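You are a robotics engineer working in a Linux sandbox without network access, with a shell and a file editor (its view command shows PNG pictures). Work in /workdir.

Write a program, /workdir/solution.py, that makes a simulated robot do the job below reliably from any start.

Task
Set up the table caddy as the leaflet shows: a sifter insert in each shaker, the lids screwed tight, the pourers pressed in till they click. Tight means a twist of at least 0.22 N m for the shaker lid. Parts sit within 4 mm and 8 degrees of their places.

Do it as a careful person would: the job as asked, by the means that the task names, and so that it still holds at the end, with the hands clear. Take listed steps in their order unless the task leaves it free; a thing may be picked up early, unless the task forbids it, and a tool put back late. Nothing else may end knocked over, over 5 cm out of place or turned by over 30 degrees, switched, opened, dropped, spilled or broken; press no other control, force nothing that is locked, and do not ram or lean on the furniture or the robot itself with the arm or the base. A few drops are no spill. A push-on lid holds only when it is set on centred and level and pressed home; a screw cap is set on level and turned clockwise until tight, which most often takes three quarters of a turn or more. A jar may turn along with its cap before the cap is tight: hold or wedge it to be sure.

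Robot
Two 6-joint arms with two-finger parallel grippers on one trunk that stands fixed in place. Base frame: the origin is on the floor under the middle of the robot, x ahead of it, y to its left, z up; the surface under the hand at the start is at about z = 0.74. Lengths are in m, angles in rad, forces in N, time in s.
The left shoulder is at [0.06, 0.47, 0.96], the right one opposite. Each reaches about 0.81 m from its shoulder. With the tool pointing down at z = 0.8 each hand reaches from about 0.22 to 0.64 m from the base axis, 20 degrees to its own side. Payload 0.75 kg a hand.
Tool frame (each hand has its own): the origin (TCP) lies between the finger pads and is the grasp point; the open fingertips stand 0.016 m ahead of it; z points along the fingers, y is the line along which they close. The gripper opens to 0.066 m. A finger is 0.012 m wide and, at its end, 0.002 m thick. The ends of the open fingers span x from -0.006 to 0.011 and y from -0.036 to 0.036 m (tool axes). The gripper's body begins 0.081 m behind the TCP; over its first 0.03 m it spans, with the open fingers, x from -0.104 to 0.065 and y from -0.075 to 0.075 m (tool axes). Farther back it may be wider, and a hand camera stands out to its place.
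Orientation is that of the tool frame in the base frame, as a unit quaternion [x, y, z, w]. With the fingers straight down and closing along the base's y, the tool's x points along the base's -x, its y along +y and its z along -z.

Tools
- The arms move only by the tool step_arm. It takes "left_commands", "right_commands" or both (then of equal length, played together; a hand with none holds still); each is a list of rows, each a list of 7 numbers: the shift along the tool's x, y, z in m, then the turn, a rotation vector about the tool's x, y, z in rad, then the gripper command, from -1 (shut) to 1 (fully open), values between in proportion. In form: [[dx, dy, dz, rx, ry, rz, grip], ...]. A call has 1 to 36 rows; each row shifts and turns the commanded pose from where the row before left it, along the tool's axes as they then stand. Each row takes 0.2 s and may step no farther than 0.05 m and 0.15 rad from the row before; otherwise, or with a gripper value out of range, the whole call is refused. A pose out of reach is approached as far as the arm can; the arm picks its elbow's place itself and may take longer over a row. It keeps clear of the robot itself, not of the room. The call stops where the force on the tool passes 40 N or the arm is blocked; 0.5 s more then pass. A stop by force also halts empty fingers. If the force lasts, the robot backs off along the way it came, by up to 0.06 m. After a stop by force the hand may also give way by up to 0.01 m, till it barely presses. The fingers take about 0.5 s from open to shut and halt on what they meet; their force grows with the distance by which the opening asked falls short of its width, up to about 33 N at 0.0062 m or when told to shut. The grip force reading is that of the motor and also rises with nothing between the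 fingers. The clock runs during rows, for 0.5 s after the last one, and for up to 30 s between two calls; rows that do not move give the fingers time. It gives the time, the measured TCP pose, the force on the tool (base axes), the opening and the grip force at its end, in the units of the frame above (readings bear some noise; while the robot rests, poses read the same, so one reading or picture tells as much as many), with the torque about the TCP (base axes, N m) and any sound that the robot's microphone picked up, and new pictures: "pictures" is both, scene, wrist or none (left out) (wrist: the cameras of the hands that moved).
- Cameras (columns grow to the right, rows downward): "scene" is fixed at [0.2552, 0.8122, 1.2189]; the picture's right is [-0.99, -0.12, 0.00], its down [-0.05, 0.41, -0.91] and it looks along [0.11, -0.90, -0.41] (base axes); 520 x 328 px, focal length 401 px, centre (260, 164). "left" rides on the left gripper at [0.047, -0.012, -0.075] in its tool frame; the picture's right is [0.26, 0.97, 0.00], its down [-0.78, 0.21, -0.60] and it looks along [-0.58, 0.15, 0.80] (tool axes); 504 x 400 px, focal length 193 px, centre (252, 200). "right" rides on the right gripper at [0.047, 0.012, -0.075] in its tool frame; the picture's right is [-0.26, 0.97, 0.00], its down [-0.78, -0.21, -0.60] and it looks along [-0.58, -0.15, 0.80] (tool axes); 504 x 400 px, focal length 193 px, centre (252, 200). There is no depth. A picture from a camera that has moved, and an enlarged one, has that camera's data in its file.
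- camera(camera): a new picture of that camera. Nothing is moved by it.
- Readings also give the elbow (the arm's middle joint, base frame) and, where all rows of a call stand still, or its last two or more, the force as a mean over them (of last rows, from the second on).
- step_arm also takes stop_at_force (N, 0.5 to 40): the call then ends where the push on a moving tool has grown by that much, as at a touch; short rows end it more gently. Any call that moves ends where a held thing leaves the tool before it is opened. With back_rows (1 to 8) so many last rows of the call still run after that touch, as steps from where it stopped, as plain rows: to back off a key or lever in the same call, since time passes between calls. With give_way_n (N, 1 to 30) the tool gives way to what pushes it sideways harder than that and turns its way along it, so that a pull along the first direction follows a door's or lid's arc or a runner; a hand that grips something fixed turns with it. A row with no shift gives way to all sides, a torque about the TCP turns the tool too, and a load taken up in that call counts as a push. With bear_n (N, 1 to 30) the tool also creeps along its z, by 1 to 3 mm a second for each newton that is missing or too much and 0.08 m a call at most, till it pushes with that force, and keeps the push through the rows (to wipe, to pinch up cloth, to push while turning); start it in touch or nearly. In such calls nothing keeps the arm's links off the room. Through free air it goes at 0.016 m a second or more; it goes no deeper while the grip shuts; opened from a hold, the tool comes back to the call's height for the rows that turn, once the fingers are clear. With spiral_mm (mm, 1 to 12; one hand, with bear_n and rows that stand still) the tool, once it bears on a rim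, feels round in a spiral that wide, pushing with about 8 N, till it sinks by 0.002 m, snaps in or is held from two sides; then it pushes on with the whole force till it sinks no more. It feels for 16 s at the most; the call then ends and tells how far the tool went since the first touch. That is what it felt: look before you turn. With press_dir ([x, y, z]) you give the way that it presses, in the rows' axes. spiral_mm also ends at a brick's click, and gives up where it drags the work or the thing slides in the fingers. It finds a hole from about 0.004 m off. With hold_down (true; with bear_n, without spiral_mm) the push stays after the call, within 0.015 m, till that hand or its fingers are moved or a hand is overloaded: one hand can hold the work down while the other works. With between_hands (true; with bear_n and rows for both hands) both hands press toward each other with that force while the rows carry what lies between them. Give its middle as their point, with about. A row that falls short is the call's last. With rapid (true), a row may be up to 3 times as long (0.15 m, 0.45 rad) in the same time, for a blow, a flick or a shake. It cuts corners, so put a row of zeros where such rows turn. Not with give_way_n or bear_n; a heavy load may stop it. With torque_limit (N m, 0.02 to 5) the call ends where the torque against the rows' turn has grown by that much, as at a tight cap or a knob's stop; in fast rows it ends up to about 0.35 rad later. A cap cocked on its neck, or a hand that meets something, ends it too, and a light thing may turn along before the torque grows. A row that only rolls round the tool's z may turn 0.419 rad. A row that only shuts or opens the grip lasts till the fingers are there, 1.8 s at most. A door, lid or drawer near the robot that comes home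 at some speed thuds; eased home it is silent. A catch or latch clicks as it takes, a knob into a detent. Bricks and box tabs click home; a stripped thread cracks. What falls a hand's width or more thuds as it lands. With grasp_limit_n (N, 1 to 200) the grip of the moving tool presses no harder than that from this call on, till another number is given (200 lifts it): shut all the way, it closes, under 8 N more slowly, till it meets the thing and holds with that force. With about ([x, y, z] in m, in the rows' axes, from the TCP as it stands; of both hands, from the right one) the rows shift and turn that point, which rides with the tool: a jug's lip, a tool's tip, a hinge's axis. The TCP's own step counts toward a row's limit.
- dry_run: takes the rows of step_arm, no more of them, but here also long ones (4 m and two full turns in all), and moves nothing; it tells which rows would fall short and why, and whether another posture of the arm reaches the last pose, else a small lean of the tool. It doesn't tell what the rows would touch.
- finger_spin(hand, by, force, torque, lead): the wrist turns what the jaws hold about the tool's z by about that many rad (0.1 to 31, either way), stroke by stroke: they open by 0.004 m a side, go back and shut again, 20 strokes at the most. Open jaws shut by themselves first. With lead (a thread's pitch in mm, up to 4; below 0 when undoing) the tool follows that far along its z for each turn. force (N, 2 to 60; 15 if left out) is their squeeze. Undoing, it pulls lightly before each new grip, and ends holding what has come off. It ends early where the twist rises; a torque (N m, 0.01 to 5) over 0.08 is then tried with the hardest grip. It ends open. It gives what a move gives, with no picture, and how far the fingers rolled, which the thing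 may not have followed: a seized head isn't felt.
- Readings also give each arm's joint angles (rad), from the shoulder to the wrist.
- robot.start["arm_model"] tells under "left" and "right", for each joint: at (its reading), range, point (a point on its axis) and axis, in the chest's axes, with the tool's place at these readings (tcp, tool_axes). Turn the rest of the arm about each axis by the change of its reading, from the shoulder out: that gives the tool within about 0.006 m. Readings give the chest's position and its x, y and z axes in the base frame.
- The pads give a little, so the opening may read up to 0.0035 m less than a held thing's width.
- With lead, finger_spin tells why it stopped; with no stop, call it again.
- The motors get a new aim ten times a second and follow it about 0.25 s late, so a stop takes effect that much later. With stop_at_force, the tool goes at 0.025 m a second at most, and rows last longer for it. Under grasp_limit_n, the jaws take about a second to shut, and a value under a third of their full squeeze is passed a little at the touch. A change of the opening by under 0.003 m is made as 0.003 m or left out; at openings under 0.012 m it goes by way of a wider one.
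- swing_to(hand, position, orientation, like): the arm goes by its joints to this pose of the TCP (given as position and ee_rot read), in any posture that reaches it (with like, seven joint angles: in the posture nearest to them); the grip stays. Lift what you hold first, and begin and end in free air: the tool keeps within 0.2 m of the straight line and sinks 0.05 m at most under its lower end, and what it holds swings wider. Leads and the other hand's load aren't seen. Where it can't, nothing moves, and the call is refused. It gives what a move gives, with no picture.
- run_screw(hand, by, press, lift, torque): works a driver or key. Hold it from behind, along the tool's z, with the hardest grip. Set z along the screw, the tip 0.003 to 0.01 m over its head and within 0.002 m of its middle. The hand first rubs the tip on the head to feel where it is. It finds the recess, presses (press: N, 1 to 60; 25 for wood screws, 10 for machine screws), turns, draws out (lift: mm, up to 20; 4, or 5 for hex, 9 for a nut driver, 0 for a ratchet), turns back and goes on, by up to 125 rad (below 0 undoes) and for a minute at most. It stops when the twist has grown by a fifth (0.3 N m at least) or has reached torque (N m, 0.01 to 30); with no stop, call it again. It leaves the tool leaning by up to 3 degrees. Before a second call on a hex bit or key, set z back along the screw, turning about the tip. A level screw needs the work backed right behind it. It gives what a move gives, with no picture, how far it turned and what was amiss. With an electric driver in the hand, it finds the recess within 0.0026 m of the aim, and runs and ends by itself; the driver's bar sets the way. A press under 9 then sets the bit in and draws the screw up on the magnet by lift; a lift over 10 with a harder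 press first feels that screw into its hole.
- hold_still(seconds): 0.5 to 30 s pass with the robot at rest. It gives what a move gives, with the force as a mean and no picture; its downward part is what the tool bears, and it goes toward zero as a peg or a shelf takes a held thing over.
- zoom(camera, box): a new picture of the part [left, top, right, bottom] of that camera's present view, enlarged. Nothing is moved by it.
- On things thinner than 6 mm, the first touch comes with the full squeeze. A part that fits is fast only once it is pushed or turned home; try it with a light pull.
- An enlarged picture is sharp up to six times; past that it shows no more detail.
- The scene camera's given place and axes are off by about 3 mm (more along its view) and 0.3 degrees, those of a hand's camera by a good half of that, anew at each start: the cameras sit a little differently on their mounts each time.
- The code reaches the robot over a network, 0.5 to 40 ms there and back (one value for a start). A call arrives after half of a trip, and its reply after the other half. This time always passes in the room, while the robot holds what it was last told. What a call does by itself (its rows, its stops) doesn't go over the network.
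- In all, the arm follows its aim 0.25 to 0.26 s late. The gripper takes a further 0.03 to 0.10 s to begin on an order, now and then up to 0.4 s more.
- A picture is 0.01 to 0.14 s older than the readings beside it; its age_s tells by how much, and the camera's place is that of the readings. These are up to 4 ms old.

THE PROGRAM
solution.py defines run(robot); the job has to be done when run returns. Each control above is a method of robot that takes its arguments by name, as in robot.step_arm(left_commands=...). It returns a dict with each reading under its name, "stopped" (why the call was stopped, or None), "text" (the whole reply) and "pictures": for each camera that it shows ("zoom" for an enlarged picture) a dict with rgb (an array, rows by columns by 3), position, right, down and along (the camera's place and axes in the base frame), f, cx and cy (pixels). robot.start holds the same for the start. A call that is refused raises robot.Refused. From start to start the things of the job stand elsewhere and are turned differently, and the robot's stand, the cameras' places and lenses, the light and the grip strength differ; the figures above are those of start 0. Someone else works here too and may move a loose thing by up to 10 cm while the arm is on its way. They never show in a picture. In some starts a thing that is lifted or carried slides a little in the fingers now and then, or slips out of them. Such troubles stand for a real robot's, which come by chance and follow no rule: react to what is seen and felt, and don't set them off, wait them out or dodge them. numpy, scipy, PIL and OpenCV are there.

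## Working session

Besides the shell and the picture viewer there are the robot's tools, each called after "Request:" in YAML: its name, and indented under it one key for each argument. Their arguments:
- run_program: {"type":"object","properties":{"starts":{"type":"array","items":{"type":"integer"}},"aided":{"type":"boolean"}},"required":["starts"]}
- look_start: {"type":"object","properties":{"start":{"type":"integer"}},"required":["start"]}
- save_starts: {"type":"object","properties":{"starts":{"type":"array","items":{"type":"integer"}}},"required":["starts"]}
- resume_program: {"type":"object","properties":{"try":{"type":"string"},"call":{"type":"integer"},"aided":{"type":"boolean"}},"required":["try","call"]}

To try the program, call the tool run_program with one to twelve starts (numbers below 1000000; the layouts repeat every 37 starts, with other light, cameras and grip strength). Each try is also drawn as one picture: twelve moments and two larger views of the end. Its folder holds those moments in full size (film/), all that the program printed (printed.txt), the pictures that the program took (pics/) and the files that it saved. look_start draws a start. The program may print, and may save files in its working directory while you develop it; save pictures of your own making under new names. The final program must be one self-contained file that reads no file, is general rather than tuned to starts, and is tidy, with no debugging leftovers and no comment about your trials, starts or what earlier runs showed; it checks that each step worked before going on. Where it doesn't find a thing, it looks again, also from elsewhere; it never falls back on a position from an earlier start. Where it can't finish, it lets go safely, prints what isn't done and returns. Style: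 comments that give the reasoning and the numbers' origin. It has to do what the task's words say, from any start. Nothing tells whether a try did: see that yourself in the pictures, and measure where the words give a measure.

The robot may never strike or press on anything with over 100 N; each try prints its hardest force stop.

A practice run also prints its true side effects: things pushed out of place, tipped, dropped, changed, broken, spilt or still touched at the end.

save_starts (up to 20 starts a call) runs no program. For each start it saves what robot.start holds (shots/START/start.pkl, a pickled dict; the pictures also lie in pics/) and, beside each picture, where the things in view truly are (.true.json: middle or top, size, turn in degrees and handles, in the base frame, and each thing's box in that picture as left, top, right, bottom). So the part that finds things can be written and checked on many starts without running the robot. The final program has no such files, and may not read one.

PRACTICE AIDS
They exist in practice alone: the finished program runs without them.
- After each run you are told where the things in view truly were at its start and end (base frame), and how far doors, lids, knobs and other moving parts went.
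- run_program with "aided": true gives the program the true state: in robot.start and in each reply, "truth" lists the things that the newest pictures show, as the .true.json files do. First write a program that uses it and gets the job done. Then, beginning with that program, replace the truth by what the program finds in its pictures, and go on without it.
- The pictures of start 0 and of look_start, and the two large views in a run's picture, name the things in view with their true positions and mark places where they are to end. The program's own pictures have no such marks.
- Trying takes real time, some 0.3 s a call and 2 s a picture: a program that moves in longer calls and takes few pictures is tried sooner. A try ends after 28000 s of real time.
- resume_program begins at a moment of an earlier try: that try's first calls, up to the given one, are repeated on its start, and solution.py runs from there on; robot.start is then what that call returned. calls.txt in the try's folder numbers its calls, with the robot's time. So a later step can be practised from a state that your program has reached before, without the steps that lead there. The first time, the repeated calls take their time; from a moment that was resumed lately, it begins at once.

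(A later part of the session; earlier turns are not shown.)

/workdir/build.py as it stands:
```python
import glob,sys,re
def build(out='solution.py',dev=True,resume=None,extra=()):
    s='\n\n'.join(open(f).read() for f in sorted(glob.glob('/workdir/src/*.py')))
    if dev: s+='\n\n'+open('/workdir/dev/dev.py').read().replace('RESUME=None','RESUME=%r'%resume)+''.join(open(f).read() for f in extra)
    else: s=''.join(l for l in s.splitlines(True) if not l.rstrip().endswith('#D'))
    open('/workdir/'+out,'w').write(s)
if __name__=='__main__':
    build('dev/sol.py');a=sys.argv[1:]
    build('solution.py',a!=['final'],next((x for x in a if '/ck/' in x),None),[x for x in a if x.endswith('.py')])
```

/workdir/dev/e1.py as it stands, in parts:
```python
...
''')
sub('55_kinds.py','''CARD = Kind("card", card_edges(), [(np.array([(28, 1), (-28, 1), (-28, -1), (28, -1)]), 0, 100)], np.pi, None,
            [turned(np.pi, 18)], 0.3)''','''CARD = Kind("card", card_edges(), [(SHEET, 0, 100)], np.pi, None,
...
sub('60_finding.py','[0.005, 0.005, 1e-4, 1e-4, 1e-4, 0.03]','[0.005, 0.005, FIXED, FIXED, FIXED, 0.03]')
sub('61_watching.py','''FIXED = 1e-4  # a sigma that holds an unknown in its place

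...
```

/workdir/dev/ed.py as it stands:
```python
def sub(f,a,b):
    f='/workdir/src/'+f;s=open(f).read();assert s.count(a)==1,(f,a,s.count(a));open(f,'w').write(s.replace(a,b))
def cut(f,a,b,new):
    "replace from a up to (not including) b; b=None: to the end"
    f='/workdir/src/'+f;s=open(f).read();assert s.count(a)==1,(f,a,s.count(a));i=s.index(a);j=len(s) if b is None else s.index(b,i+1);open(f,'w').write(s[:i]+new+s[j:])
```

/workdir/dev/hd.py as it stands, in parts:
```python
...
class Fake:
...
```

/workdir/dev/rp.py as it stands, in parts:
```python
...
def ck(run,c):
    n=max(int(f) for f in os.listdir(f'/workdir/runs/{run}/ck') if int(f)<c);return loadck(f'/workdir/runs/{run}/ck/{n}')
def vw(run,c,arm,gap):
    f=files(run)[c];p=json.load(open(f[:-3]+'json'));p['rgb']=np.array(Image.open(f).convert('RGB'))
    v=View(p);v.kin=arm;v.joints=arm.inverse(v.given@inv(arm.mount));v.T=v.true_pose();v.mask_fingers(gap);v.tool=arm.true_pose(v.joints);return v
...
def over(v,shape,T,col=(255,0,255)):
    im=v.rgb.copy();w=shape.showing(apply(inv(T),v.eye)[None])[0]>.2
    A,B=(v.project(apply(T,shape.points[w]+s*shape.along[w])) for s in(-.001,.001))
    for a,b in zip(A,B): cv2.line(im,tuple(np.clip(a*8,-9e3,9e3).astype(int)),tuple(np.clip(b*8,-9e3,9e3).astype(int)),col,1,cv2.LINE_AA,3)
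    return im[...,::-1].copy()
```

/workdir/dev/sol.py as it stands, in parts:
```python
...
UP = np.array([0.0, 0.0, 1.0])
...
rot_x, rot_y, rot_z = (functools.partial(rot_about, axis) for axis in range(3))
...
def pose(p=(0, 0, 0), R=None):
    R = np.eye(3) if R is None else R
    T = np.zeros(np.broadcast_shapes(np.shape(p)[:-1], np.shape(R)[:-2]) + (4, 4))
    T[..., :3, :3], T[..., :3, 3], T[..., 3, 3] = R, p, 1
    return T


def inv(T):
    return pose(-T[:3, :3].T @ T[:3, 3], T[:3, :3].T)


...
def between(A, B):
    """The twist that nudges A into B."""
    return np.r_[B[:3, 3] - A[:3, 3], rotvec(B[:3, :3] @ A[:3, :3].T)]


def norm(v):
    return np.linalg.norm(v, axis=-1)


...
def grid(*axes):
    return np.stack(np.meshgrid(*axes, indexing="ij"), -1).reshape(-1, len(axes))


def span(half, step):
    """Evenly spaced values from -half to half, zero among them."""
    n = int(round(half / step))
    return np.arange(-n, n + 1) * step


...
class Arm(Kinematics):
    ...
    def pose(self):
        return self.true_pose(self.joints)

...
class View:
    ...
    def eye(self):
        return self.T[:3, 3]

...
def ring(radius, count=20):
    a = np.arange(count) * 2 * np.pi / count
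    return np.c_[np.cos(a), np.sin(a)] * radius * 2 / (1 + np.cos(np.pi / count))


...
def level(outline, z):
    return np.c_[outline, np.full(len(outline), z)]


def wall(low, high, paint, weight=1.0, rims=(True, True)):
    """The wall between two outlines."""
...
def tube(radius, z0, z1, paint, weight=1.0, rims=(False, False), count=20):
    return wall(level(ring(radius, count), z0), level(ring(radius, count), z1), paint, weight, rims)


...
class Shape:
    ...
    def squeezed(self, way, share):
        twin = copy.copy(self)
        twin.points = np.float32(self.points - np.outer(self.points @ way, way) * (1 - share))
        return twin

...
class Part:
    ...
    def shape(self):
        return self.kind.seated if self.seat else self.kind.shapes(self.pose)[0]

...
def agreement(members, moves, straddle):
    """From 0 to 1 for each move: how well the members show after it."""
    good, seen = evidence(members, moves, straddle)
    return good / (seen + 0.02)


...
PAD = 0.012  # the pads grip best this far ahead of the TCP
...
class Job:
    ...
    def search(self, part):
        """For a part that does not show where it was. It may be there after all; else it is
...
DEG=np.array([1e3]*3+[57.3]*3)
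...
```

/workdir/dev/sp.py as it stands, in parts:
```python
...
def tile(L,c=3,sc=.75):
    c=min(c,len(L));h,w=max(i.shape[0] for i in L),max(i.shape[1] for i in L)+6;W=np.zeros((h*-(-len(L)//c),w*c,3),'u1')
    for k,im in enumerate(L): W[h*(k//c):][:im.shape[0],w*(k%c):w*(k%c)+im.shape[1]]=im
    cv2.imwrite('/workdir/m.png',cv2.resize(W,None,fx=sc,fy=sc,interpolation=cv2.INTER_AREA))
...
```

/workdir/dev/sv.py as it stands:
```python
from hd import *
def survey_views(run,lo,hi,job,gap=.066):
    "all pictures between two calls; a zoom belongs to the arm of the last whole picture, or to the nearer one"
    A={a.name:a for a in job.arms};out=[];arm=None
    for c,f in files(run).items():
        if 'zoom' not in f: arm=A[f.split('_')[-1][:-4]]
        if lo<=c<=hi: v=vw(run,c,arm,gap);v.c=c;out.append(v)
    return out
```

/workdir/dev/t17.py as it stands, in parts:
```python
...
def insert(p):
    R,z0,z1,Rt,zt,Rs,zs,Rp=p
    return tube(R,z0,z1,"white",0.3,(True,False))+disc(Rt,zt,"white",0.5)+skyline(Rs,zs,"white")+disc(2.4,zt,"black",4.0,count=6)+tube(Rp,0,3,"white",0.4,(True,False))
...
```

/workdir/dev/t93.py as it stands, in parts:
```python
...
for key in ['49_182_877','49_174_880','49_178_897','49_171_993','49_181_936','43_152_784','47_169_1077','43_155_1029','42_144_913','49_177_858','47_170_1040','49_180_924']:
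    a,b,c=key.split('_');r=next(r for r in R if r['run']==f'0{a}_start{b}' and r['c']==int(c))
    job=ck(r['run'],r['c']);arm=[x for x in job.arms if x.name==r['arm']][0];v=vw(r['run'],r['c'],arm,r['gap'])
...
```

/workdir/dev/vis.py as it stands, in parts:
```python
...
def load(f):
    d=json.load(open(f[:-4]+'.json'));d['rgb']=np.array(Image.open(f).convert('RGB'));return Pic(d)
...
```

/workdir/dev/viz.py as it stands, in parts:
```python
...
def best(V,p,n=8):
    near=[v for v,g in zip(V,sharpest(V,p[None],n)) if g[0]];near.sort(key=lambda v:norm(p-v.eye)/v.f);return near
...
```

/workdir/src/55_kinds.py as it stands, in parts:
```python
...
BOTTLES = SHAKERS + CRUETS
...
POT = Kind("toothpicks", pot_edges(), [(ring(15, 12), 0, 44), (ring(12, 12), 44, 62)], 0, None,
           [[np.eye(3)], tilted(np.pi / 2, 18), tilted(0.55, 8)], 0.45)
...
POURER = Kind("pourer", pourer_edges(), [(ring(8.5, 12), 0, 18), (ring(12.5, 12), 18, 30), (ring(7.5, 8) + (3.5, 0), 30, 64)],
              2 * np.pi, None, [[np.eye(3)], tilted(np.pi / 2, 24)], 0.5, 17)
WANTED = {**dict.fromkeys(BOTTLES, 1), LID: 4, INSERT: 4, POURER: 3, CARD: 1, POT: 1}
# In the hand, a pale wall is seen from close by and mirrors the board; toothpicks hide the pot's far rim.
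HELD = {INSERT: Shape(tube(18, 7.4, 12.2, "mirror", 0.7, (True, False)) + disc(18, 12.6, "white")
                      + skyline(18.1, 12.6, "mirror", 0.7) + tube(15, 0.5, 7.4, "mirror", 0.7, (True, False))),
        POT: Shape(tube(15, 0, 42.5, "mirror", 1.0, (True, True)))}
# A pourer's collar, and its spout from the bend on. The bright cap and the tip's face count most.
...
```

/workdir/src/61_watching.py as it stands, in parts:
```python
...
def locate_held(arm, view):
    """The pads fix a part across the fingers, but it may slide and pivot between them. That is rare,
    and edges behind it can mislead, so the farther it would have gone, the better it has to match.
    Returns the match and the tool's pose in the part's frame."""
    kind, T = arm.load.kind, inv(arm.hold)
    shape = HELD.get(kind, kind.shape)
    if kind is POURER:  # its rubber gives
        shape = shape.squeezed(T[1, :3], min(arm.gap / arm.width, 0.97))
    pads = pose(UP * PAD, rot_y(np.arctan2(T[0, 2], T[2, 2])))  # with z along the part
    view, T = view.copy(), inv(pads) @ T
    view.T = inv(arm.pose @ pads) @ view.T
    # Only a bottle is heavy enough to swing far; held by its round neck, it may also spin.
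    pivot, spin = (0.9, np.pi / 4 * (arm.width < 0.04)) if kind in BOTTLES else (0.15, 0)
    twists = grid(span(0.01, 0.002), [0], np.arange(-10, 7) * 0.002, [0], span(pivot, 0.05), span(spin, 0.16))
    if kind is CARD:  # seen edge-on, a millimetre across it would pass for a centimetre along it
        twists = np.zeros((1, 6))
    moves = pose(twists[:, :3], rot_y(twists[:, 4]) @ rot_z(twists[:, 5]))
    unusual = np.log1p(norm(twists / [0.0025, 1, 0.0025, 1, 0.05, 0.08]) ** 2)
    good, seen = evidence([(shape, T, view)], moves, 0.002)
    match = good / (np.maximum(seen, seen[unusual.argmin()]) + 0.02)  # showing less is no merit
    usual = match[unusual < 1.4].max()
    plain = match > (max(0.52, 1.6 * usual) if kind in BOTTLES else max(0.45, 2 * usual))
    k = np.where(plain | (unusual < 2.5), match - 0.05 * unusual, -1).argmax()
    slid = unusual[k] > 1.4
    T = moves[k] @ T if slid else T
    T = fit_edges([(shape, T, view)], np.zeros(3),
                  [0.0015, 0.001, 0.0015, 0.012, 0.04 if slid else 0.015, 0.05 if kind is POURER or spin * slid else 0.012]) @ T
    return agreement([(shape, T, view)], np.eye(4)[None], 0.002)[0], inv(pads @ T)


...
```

View /workdir/m.png

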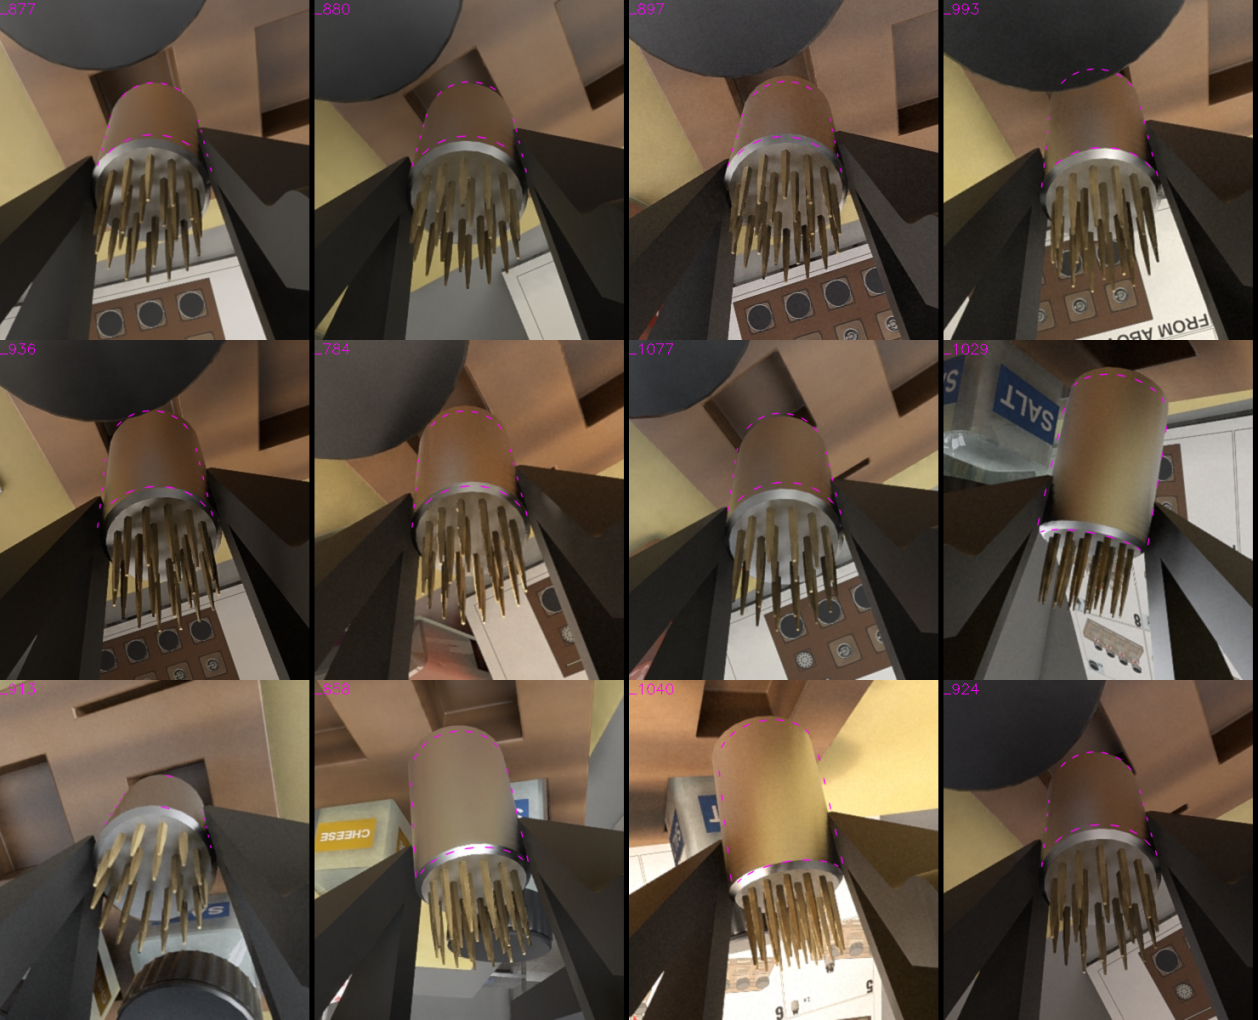

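```bash
cd /workdir; python3 - <<'EOF'
import sys; sys.path.insert(0,'/workdir/dev')
from ed import *
sub('55_kinds.py','''        POT: Shape(tube(15, 0, 42.5, "mirror", 1.0, (True, True)))}''','''        POT: Shape(tube(15, 0, 42.5, "mirror", 0.5, (True, False))
                   + wall(level(ring(15), 42.5), level(ring(13.5), 44), "steel", 3.0, (True, False)))}''')
sub('55_kinds.py','''# In the hand, a pale wall is seen from close by and mirrors the board; toothpicks hide the pot's far rim.''','''# In the hand, a pale wall is seen from close by and mirrors what is round it. The pot's bevel shows best.''')
sub('61_watching.py','''    # Only a bottle is heavy enough to swing far; held by its round neck, it may also spin.
    pivot, spin = (0.9, np.pi / 4 * (arm.width < 0.04)) if kind in BOTTLES else (0.15, 0)
''','''    # A bottle is heavy enough to swing far, and may spin if held by its round neck. A pourer's holder may tip it.
    pivot, spin = (0.9, np.pi / 4 * (arm.width < 0.04)) if kind in BOTTLES else (0.6 if kind is POURER else 0.15, 0)
''')
EOF
python3 build.py; cd dev; grep -n "class Fake" -A8 hd.py; cat > t94.py <<'EOF'
from sv import *
R=[r for r in pickle.load(open('held.pkl','rb')) if r['kind']==sys.argv[1]];out=[];J={}
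for r in R:
    job=J.get(r['run']) or J.setdefault(r['run'],ck(r['run'],r['c']));arm=[x for x in job.arms if x.name==r['arm']][0];v=vw(r['run'],r['c'],arm,r['gap'])
    f=Fake(v,KN[r['kind']],r['hold'],r['gap'],r['w']);m,H=locate_held(f,v)
    ch=between(inv(r['hold']),inv(H))*DEG;out.append((r,m,H))
    old=np.array(re.search(r'\[(.*?)\]',r['line']).group(1).split(),float)
    if len(sys.argv)>2 or norm(ch[:3])>3 or norm(ch[3:])>4 or norm(old[:3])>4: print(r['run'][1:3],r['run'][9:],r['c'],r['lean'],r['n'],r['line'].split()[3][:4],old.round().astype(int),'->','%.2f'%m,ch.round().astype(int))
print(len(R),np.percentile([o[1] for o in out],[0,5,25,50]).round(2))
pickle.dump(out,open('t94_%s.pkl'%sys.argv[1],'wb'))
EOF
export OMP_NUM_THREADS=1 OPENBLAS_NUM_THREADS=1; python3 t94.py toothpicks > /tmp/a.txt & python3 t94.py pourer; wait; cat /tmp/a.txt
```

```text
3:class Fake:
4-    def __init__(s,v,kind,hold,gap,w): s.pose,s.hold,s.load,s.gap,s.width=v.tool,hold,Part(kind,np.eye(4)),gap,w
5-def helds(pat,first=True,kinds=None):
6-    for d in sorted(sum((glob.glob('/workdir/runs/'+p+'_*') for p in pat.split(',')),[])):
7-        run=os.path.basename(d);job=ck(run,300 if '037' in run or '039' in run else 200)
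8-        for leg in legs(run):
9-            if kinds and leg['kind'].name not in kinds: continue
10-            ev=[e for e in leg['ev'] if e[1]=='held' and 'wide' not in e[2]]
11-            for c,_,l in ev[:1 if first else 3]:
42 141 1013 0.45 1 0.46 [ 0  1  0  0  0 -1] -> 0.53 [ 2  2  2  0  0 -1]
42 142 1177 0.6 3 0.32 [-1  0  0  0  0  0] -> 0.51 [-1  0  1  0 -5  0]
42 143 1033 0.6 2 0.28 [0 0 0 0 1 0] -> 0.25 [-7  0  2  0 -4  0]
42 143 1102 0.3 1 0.15 [-2  0 -3  0  2  0] -> 0.24 [ 7 -1  0  0  2 -1]
42 143 1249 0.45 3 0.18 [ 3 -1  3  0 -4  0] -> 0.28 [ 3  0  0  1 -5  1]
43 147 1176 0.6 1 0.53 [ 0  0 -1  3  0  3] -> 0.54 [ 0 -1 -1  3  0  3]
43 149 964 0.45 1 0.53 [1 1 0 2 0 2] -> 0.51 [2 0 0 3 0 4]
43 156 1317 0.3 1 0.54 [-1 -1 -1  0  0 -2] -> 0.57 [ 1 -1 -4  0 -2 -2]
43 158 1070 0.3 1 0.43 [ 1  0 -1 -1  0 -2] -> 0.47 [ 1 -1 -1 -2  0 -4]
47 159 1180 0.3 1 0.54 [ 2 -1 -1  1  1  1] -> 0.48 [ 1 -1  3  1  1  1]
47 163 1023 0.6 1 0.53 [ 1  1 -1 -1  0 -1] -> 0.46 [ 2  1 -1  3  0  4]
47 163 1102 0.6 1 0.53 [ 0  0 -1  3  0  4] -> 0.55 [ 1  1 -1  3  0  4]
47 164 1170 0.45 1 0.47 [ 1  0 -1  0  0  0] -> 0.49 [ 2  0 -3  0  0  0]
47 165 1254 0.3 1 0.49 [ 0 -1 -1  0  0  1] -> 0.54 [ 1  0 -6  0  0 -1]
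47 166 1250 0.45 1 0.57 [ 0  0  0 -2  0 -3] -> 0.55 [ 1  0 -3 -2 -3 -3]
47 167 1097 0.6 1 0.48 [ 0 -1 -2 -1  0 -1] -> 0.46 [ 1  0 -3  0 -1  0]
47 169 1293 0.6 1 0.51 [-1 -1  1  0 -1  0] -> 0.51 [-1  0  1 -3 -1 -3]
47 170 1378 0.3 1 0.48 [3 0 0 0 1 0] -> 0.42 [ 3 -1  0  0  1  0]
49 174 1101 0.6 1 0.56 [1 0 0 0 0 0] -> 0.59 [ 1 -1  0  3  0  3]
49 174 1249 0.45 1 0.50 [ 0  0 -1  0  1 -1] -> 0.53 [ 0 -1  0  3  1  4]
49 176 1279 0.6 1 0.42 [ 4  0  2  0 -4  1] -> 0.42 [ 6  0  0  0 -1  0]
49 178 1117 -0.6 1 0.53 [-1  1  1  0  0  0] -> 0.53 [-3  1  0  0  0  0]
49 181 1322 0.6 1 0.30 [2 1 1 2 0 1] -> 0.41 [ 4  1  2  1 -2  1]
49 181 1369 0.6 1 0.36 [ 2  0  4 -1 -2 -2] -> 0.30 [1 1 0 0 0 0]
49 182 1360 0.45 1 0.46 [ 1 -1 -1  0  0  0] -> 0.45 [ 1 -1 -4  0  0  0]
161 [0.17 0.42 0.49 0.53]
42 138 1414 1.95 1 0.75 [ 3  0  3  0 -7  0] -> 0.63 [ 4  0  1  0 -1  0]
42 138 1542 0.3 4 0.34 [ 1  0 -4  0  4  0] -> 0.52 [ 0  0 -1 -1  1  0]
42 139 925 2.1 2 0.71 [ 5  0 -1  0 -4  0] -> 0.58 [ 5 -1  0  0 -2  0]
42 139 953 0.75 1 0.76 [ 4  2 -6  0  4  0] -> 0.69 [ 0  2 -2  0  1  0]
42 141 832 -0.15 1 0.30 [0 0 0 0 0 0] -> 0.66 [-1  0  6  0  1  0]
42 144 913 -0.15 2 0.52 [-3  0 -4  0 -1  0] -> 0.67 [ 0  1 -1  0  0  0]
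43 149 750 0.15 1 0.44 [ 2  2  0 -1  1  0] -> 0.67 [ 3  1 -1 -1  1  0]
47 159 889 -1.5 1 0.60 [0 0 0 0 0 0] -> 0.59 [-3  0  2  0 -4  0]
49 171 993 0.15 1 0.32 [ 0  0 -6  0  2  0] -> 0.63 [-1  0  1  0  0  0]
49 174 880 -0.0 1 0.28 [-8  0  0  0 -4  0] -> 0.59 [ 0  0 -1  0  1  0]
49 176 951 0.9 1 0.77 [ 1  0 -4  0  1  0] -> 0.51 [-1  0 -1  0  0  0]
49 180 924 0.15 1 0.30 [ 1  0 -4  0  4  0] -> 0.55 [ 0  0 -1  0  1  0]
49 181 936 0.15 1 0.32 [ 1  2 -4  0  3  0] -> 0.49 [ 0  1 -1  0  0  0]
49 182 877 -0.0 6 0.50 [-9  0  0  0 -5  0] -> 0.62 [ 0  0  0 -1  1  0]
64 [0.23 0.43 0.53 0.59]
```

```bash
cd /workdir/dev; cat > t95.py <<'EOF'
from sv import *
R=pickle.load(open('held.pkl','rb'));L=[]
for key in sys.argv[1:]:
    a,b,c=key.split('_');r=next(r for r in R if r['run']==f'0{a}_start{b}' and r['c']==int(c))
    job=ck(r['run'],r['c']);arm=[x for x in job.arms if x.name==r['arm']][0];v=vw(r['run'],r['c'],arm,r['gap'])
    T=inv(r['hold']);shape=POURER.shape.squeezed(T[1,:3],min(r['gap']/r['w'],.97))
    pads=pose(UP*PAD,rot_y(np.arctan2(T[0,2],T[2,2])));B=v.tool@pads;T0=inv(pads)@T
    tw=grid(span(.01,.001),span(.001,.001),span(.008,.001),span(.1,.05),span(.7,.035))
    M=B@pose(tw[:,:3],rot_y(tw[:,4])@rot_x(tw[:,3]))@T0
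    sc=np.hstack([agreement([(shape,np.eye(4),v)],M[k:k+3000],.001) for k in range(0,len(M),3000)])
    print(key,[(round(p,2),round(sc[abs(tw[:,4]-p)<.01].max(),2)) for p in np.unique(tw[:,4])[::3]]);k=sc.argmax();print(' best',sc[k].round(2),(tw[k]*DEG[:5]).round())
    L+=[over(v,shape,B@T0)[:,70:-70],over(v,shape,M[k])[:,70:-70]]
tile(L,4,.85)
EOF
python3 t95.py 49_176_1279 49_181_1322 49_181_1273 49_181_1369 42_143_1033 42_143_1249
```

```text
49_176_1279 [(np.float64(-0.7), np.float64(0.49)), (np.float64(-0.6), np.float64(0.48)), (np.float64(-0.49), np.float64(0.45)), (np.float64(-0.38), np.float64(0.43)), (np.float64(-0.28), np.float64(0.47)), (np.float64(-0.18), np.float64(0.46)), (np.float64(-0.07), np.float64(0.41)), (np.float64(0.04), np.float64(0.42)), (np.float64(0.14), np.float64(0.4)), (np.float64(0.25), np.float64(0.46)), (np.float64(0.35), np.float64(0.53)), (np.float64(0.46), np.float64(0.58)), (np.float64(0.56), np.float64(0.57)), (np.float64(0.66), np.float64(0.55))]
 best 0.59 [ 3. -1. -6. -3. 28.]
49_181_1322 [(np.float64(-0.7), np.float64(0.44)), (np.float64(-0.6), np.float64(0.38)), (np.float64(-0.49), np.float64(0.38)), (np.float64(-0.38), np.float64(0.37)), (np.float64(-0.28), np.float64(0.4)), (np.float64(-0.18), np.float64(0.39)), (np.float64(-0.07), np.float64(0.38)), (np.float64(0.04), np.float64(0.4)), (np.float64(0.14), np.float64(0.44)), (np.float64(0.25), np.float64(0.49)), (np.float64(0.35), np.float64(0.57)), (np.float64(0.46), np.float64(0.66)), (np.float64(0.56), np.float64(0.62)), (np.float64(0.66), np.float64(0.6))]
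 best 0.66 [ 0.  1. -3.  0. 26.]
49_181_1273 [(np.float64(-0.7), np.float64(0.4)), (np.float64(-0.6), np.float64(0.4)), (np.float64(-0.49), np.float64(0.41)), (np.float64(-0.38), np.float64(0.41)), (np.float64(-0.28), np.float64(0.41)), (np.float64(-0.18), np.float64(0.48)), (np.float64(-0.07), np.float64(0.55)), (np.float64(0.04), np.float64(0.55)), (np.float64(0.14), np.float64(0.57)), (np.float64(0.25), np.float64(0.62)), (np.float64(0.35), np.float64(0.61)), (np.float64(0.46), np.float64(0.66)), (np.float64(0.56), np.float64(0.63)), (np.float64(0.66), np.float64(0.59))]
 best 0.68 [-4.  1.  4.  6. 28.]
49_181_1369 [(np.float64(-0.7), np.float64(0.48)), (np.float64(-0.6), np.float64(0.43)), (np.float64(-0.49), np.float64(0.42)), (np.float64(-0.38), np.float64(0.41)), (np.float64(-0.28), np.float64(0.42)), (np.float64(-0.18), np.float64(0.44)), (np.float64(-0.07), np.float64(0.42)), (np.float64(0.04), np.float64(0.39)), (np.float64(0.14), np.float64(0.37)), (np.float64(0.25), np.float64(0.41)), (np.float64(0.35), np.float64(0.44)), (np.float64(0.46), np.float64(0.42)), (np.float64(0.56), np.float64(0.46)), (np.float64(0.66), np.float64(0.47))]
 best 0.49 [ 1.  0.  7. -6. 40.]
42_143_1033 [(np.float64(-0.7), np.float64(0.48)), (np.float64(-0.6), np.float64(0.47)), (np.float64(-0.49), np.float64(0.4)), (np.float64(-0.38), np.float64(0.41)), (np.float64(-0.28), np.float64(0.4)), (np.float64(-0.18), np.float64(0.36)), (np.float64(-0.07), np.float64(0.37)), (np.float64(0.04), np.float64(0.32)), (np.float64(0.14), np.float64(0.31)), (np.float64(0.25), np.float64(0.28)), (np.float64(0.35), np.float64(0.34)), (np.float64(0.46), np.float64(0.3)), (np.float64(0.56), np.float64(0.32)), (np.float64(0.66), np.float64(0.33))]
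 best 0.5 [ 10.   0.  -5.   6. -38.]
42_143_1249 [(np.float64(-0.7), np.float64(0.29)), (np.float64(-0.6), np.float64(0.36)), (np.float64(-0.49), np.float64(0.33)), (np.float64(-0.38), np.float64(0.32)), (np.float64(-0.28), np.float64(0.32)), (np.float64(-0.18), np.float64(0.28)), (np.float64(-0.07), np.float64(0.27)), (np.float64(0.04), np.float64(0.23)), (np.float64(0.14), np.float64(0.22)), (np.float64(0.25), np.float64(0.24)), (np.float64(0.35), np.float64(0.27)), (np.float64(0.46), np.float64(0.28)), (np.float64(0.56), np.float64(0.28)), (np.float64(0.66), np.float64(0.28))]
 best 0.37 [ -7.   0.   7.   6. -36.]
```

View /workdir/m.png

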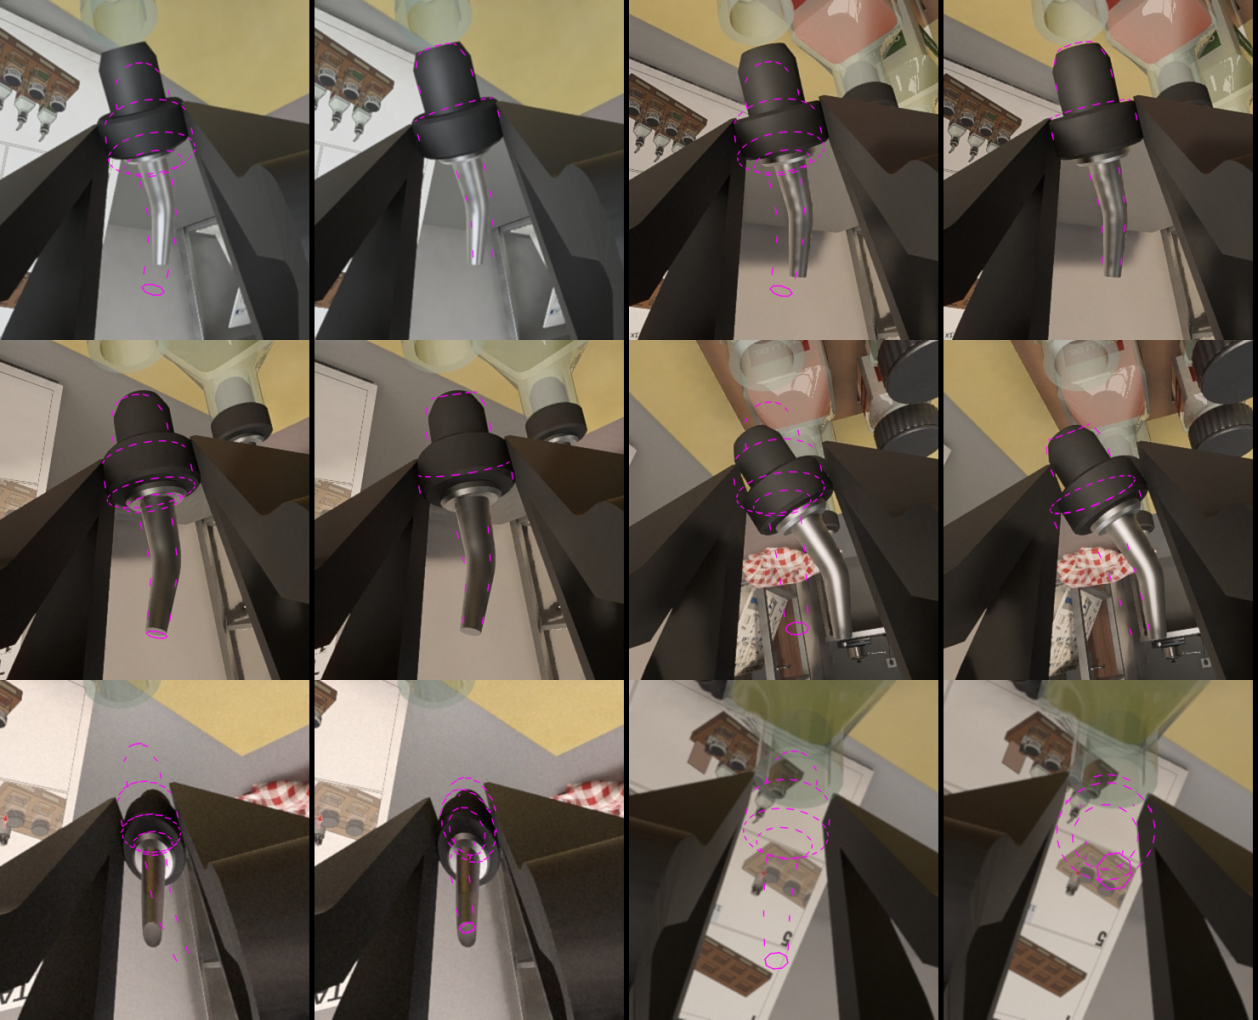

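```bash
cd /workdir && wc -l src/*.py && cat src/62_hand.py
```

```text
   115 src/10_geometry.py
    80 src/20_kinematics.py
   194 src/25_arm.py
   141 src/30_views.py
   189 src/40_calibration.py
   268 src/50_shapes.py
    89 src/55_kinds.py
   170 src/58_world.py
   247 src/60_finding.py
   125 src/61_watching.py
   152 src/62_hand.py
    62 src/63_routes.py
   273 src/64_planning.py
   636 src/70_job.py
  2741 total
# ---------------------------------------------------------------- the hand and its grasps
PAD = 0.012  # the pads grip best this far ahead of the TCP
STAND_OFF = 0.075  # the hand looks at a part from this far back along its fingers
LIFT = 0.028  # holders and pockets are 0.02 m deep at most


def wire_box(x, y, z, step=0.016):
    """Points along the edges of a box."""
    axes = [np.linspace(a, b, int((b - a) / step) + 2) for a, b in (x, y, z)]
    points = grid(*axes)
    return points[sum(np.isin(points[:, k], axes[k][[0, -1]]) for k in range(3)) > 1]


# Rail, camera, the housing opposite and the wrist, in tool axes, from pictures of the gripper.
HAND_BODY = np.vstack([wire_box((-0.024, 0.024), (-0.076, 0.076), (-0.09, -0.056)),
                       wire_box((0.035, 0.068), (-0.026, 0.026), (-0.10, -0.064)),
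                       wire_box((-0.108, -0.03), (-0.028, 0.028), (-0.146, -0.086), 0.025),
                       wire_box((-0.033, 0.033), (-0.033, 0.033), (-0.23, -0.11), 0.04)])
FOREARM_BODY = np.array([(x, y, z) for x in np.arange(-0.27, 0, 0.03) for y in (-0.04, 0, 0.04) for z in (-0.07, 0.04)])


def hand_points(gap):
    """The hand as points. A finger widens and thickens from its tip to its root."""
    z = np.array([0.016, 0.010, 0.003, -0.005, -0.014, -0.024, -0.036, -0.05])
    half, thick = 0.0068 + 0.19 * (0.016 - z), 0.0025 + 0.53 * (0.016 - z)
    return np.vstack([np.c_[half * a, side * (gap / 2 + thick * b), z] for side in (1, -1)
                      for a, b in ((-1, 0), (1, 0), (-0.85, 1), (0, 1), (0.85, 1))] + [HAND_BODY])


def backed(T, by):
    """Tool poses drawn back along the fingers."""
    return T @ pose(-UP * by)


def grasp(z, yaw, lean):
    """The tool in a part's frame: its pads level with each other at height z, its fingers leaning."""
    return backed(pose(UP * z, tool_axes(yaw, lean, yaw)), PAD)


def pierces(kind, points):
    """Whether any of each set of points (..., n, 3), in the part's frame, lies within the part."""
    hit = False
    for solid in kind.solids:
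        outline = solid[:len(solid) // 2]
        normals = np.cross(unit(np.roll(outline, -1, 0) - outline), UP)
        inside = (points @ normals.T - (outline * normals).sum(1)).max(-1) < 0.001
        hit = hit | (inside & (points[..., 2] > solid[0, 2] - 0.003) & (points[..., 2] < solid[-1, 2] + 0.003)).any(-1)
    return hit


class Grasps:
    """The ways to hold one kind of part. `poses` has a row for each, with all its equal turns.

    bands: (height of the pads, width there, headings, cost)."""

    def __init__(self, kind, bands, most_lean):
        turns = [pose(R=R) for R in (turned(2 * np.pi, round(2 * np.pi / kind.period)) if kind.period else turned(2 * np.pi, 24))]
        poses, self.width, self.cost = [], [], []
        for z, width, yaws, cost in bands:
            for yaw, lean in itertools.product(yaws, span(most_lean, 0.15)):
                # The insert's flange is only just thicker than the fingertips' corners reach down.
                G = grasp(z + (0.006 * abs(np.sin(lean)) if kind is INSERT else 0), yaw, lean)
                if not pierces(kind, np.array([apply(backed(G, b), hand_points(width + 0.004)) for b in (0, 0.02)])).any():
                    poses.append(turns @ G)
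                    self.width.append(width)
                    # A slight lean with the camera beneath gives the best view.
                    self.cost.append(cost + 0.8 * abs(lean - 0.25) + 0.3 * (lean < 0))
        self.poses, self.width, self.cost = np.array(poses), np.array(self.width), np.array(self.cost)
        # At a seat, a hand that leans far sees little, and its camera comes close to the neighbours.
        self.seat_cost = 10 * np.maximum(np.arccos(-self.poses[:, 0, 2, 2].clip(-1, 1)) - 0.6, 0)


NECKS = {**dict.fromkeys(SHAKERS, (0.071, 0.038)), **dict.fromkeys(CRUETS, (0.113, 0.0244))}  # height and width


def bottle_grasps(kind, heights):
    """By two sides, by two cut corners, or by the neck. Low grips are only for moving it about."""
    neck_z, neck = NECKS[kind]
    return Grasps(kind, [(z, 0.045, [0], cost) for z, cost in heights]
                  + [(z, 0.0566, [np.pi / 4], cost + 1.5) for z, cost in heights]
                  + [(neck_z, neck, np.arange(4) * np.pi / 8, 1.5)], 2.7)


GRASPS = {
    **dict.fromkeys(SHAKERS, bottle_grasps(SHAKERS[0], [(0.044, 0), (0.032, 0.3), (0.016, 0.8), (0.009, 2.5)])),
    **dict.fromkeys(CRUETS, bottle_grasps(CRUETS[0], [(0.073, 0), (0.056, 0.2), (0.038, 0.4), (0.018, 1), (0.01, 2.5)])),
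    INSERT: Grasps(INSERT, [(0.0105, 0.036, [0], 0)], 1.5),
    LID: Grasps(LID, [(0.012, 0.046, [0], 0)], 1.5),
    POT: Grasps(POT, [(0.035, 0.03, [0], 0), (0.018, 0.03, [0], 0.5), (0.04, 0.03, [0], 1)], 2.7),
    CARD: Grasps(CARD, [(0.075, 0.002, [0], 0), (0.088, 0.002, [0], 1)], 1.2),
    POURER: Grasps(POURER, [(0.024, 0.0242, np.arange(24) * np.pi / 12, 0)], 1.35),
}


def opening_for(width):
    return np.clip(width + 0.014, 0.026, FULL_GAP)


def grips(kind, width, gap):
    """Whether this gap is right for a grip. The pads give by 3.5 mm, a pourer's rubber by 9 mm more.
    A lying bottle may only roll square to the pads once it is lifted."""
    return (max(width - (0.012 if kind is POURER else 0.0045), NO_GAP) < gap
            < width + (0.01 if kind in BOTTLES else 0.003))


# What it costs to keep none, one, ... or all of the MARGINS.
CRAMPED = np.array([np.inf, 4.0, 1.5, 0.5, 0.0])
# Within EASE of its range's end a joint costs more and more: a stretched arm is soft and
# inexact, and a straight wrist makes the two rolls whirl.
EASE, STRAIN = np.array([0.2, 0.15, 0.5, 0.6, 0.4, 0.35]), np.array([2, 2, 3, 2, 3, 3])


def strain(arm, poses):
    q = arm.inverse(poses) - arm.errors[:6]
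    slack = np.nan_to_num(np.minimum(q - JOINT_LOW, JOINT_HIGH - q), nan=-1)
    return np.where((slack > 0).all(-1), np.clip(1 - slack / EASE, 0, 1) ** 2 @ STRAIN, np.inf)


def effort(arm, heights, poses, gap, backs=(0,)):
    """The cost of having the tool at each pose, and at these distances back from it. A hand that
    comes from the whole stand-off is there to lift or lower something."""
    cost = np.maximum(strain(arm, poses), strain(arm, backed(poses, backs[-1])))
    if backs[-1] == STAND_OFF:
        cost[np.isinf(strain(arm, pose(UP * LIFT) @ poses))] = np.inf
    kept = np.full(len(poses), len(MARGINS)) * np.isfinite(cost)
    for back in backs:
        k = np.flatnonzero(kept)
        kept[k] = np.minimum(kept[k], heights.room(backed(poses[k], back), hand_points(gap), 0.002))
    k = np.flatnonzero(kept)
    kept[k] = np.minimum(kept[k], heights.room(arm.links(arm.inverse(poses[k]))[0], FOREARM_BODY, 0.005))
    return cost + CRAMPED[kept]


def grasp_efforts(arms, heights, kind, poses, backs=(0, 0.02, 0.045, STAND_OFF), wider=0.0):
    """The cost for each pose of a part, arm, grasp and turn of that grasp."""
    grasps = GRASPS[kind]
    cost = np.full((len(poses), len(arms)) + grasps.poses.shape[:2], np.inf, np.float32)
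    for a, arm in enumerate(arms):
        for width in np.unique(grasps.width):
            g = np.flatnonzero(grasps.width == width)
            for k in range(0, len(poses), 16):
                tools = poses[k:k + 16, None, None] @ grasps.poses[g]
                some = np.full(tools.shape[:3], np.inf)
                down = tools[..., 2, 2] < 0.1
                some[down] = effort(arm, heights, tools[down], opening_for(width + wider), backs)
                cost[k:k + 16, a, g] = some
    return cost


def cheapest(cost):
    """Of each grasp's turns: the least cost, and which turn has it."""
    return cost.min(-1), cost.argmin(-1)
```

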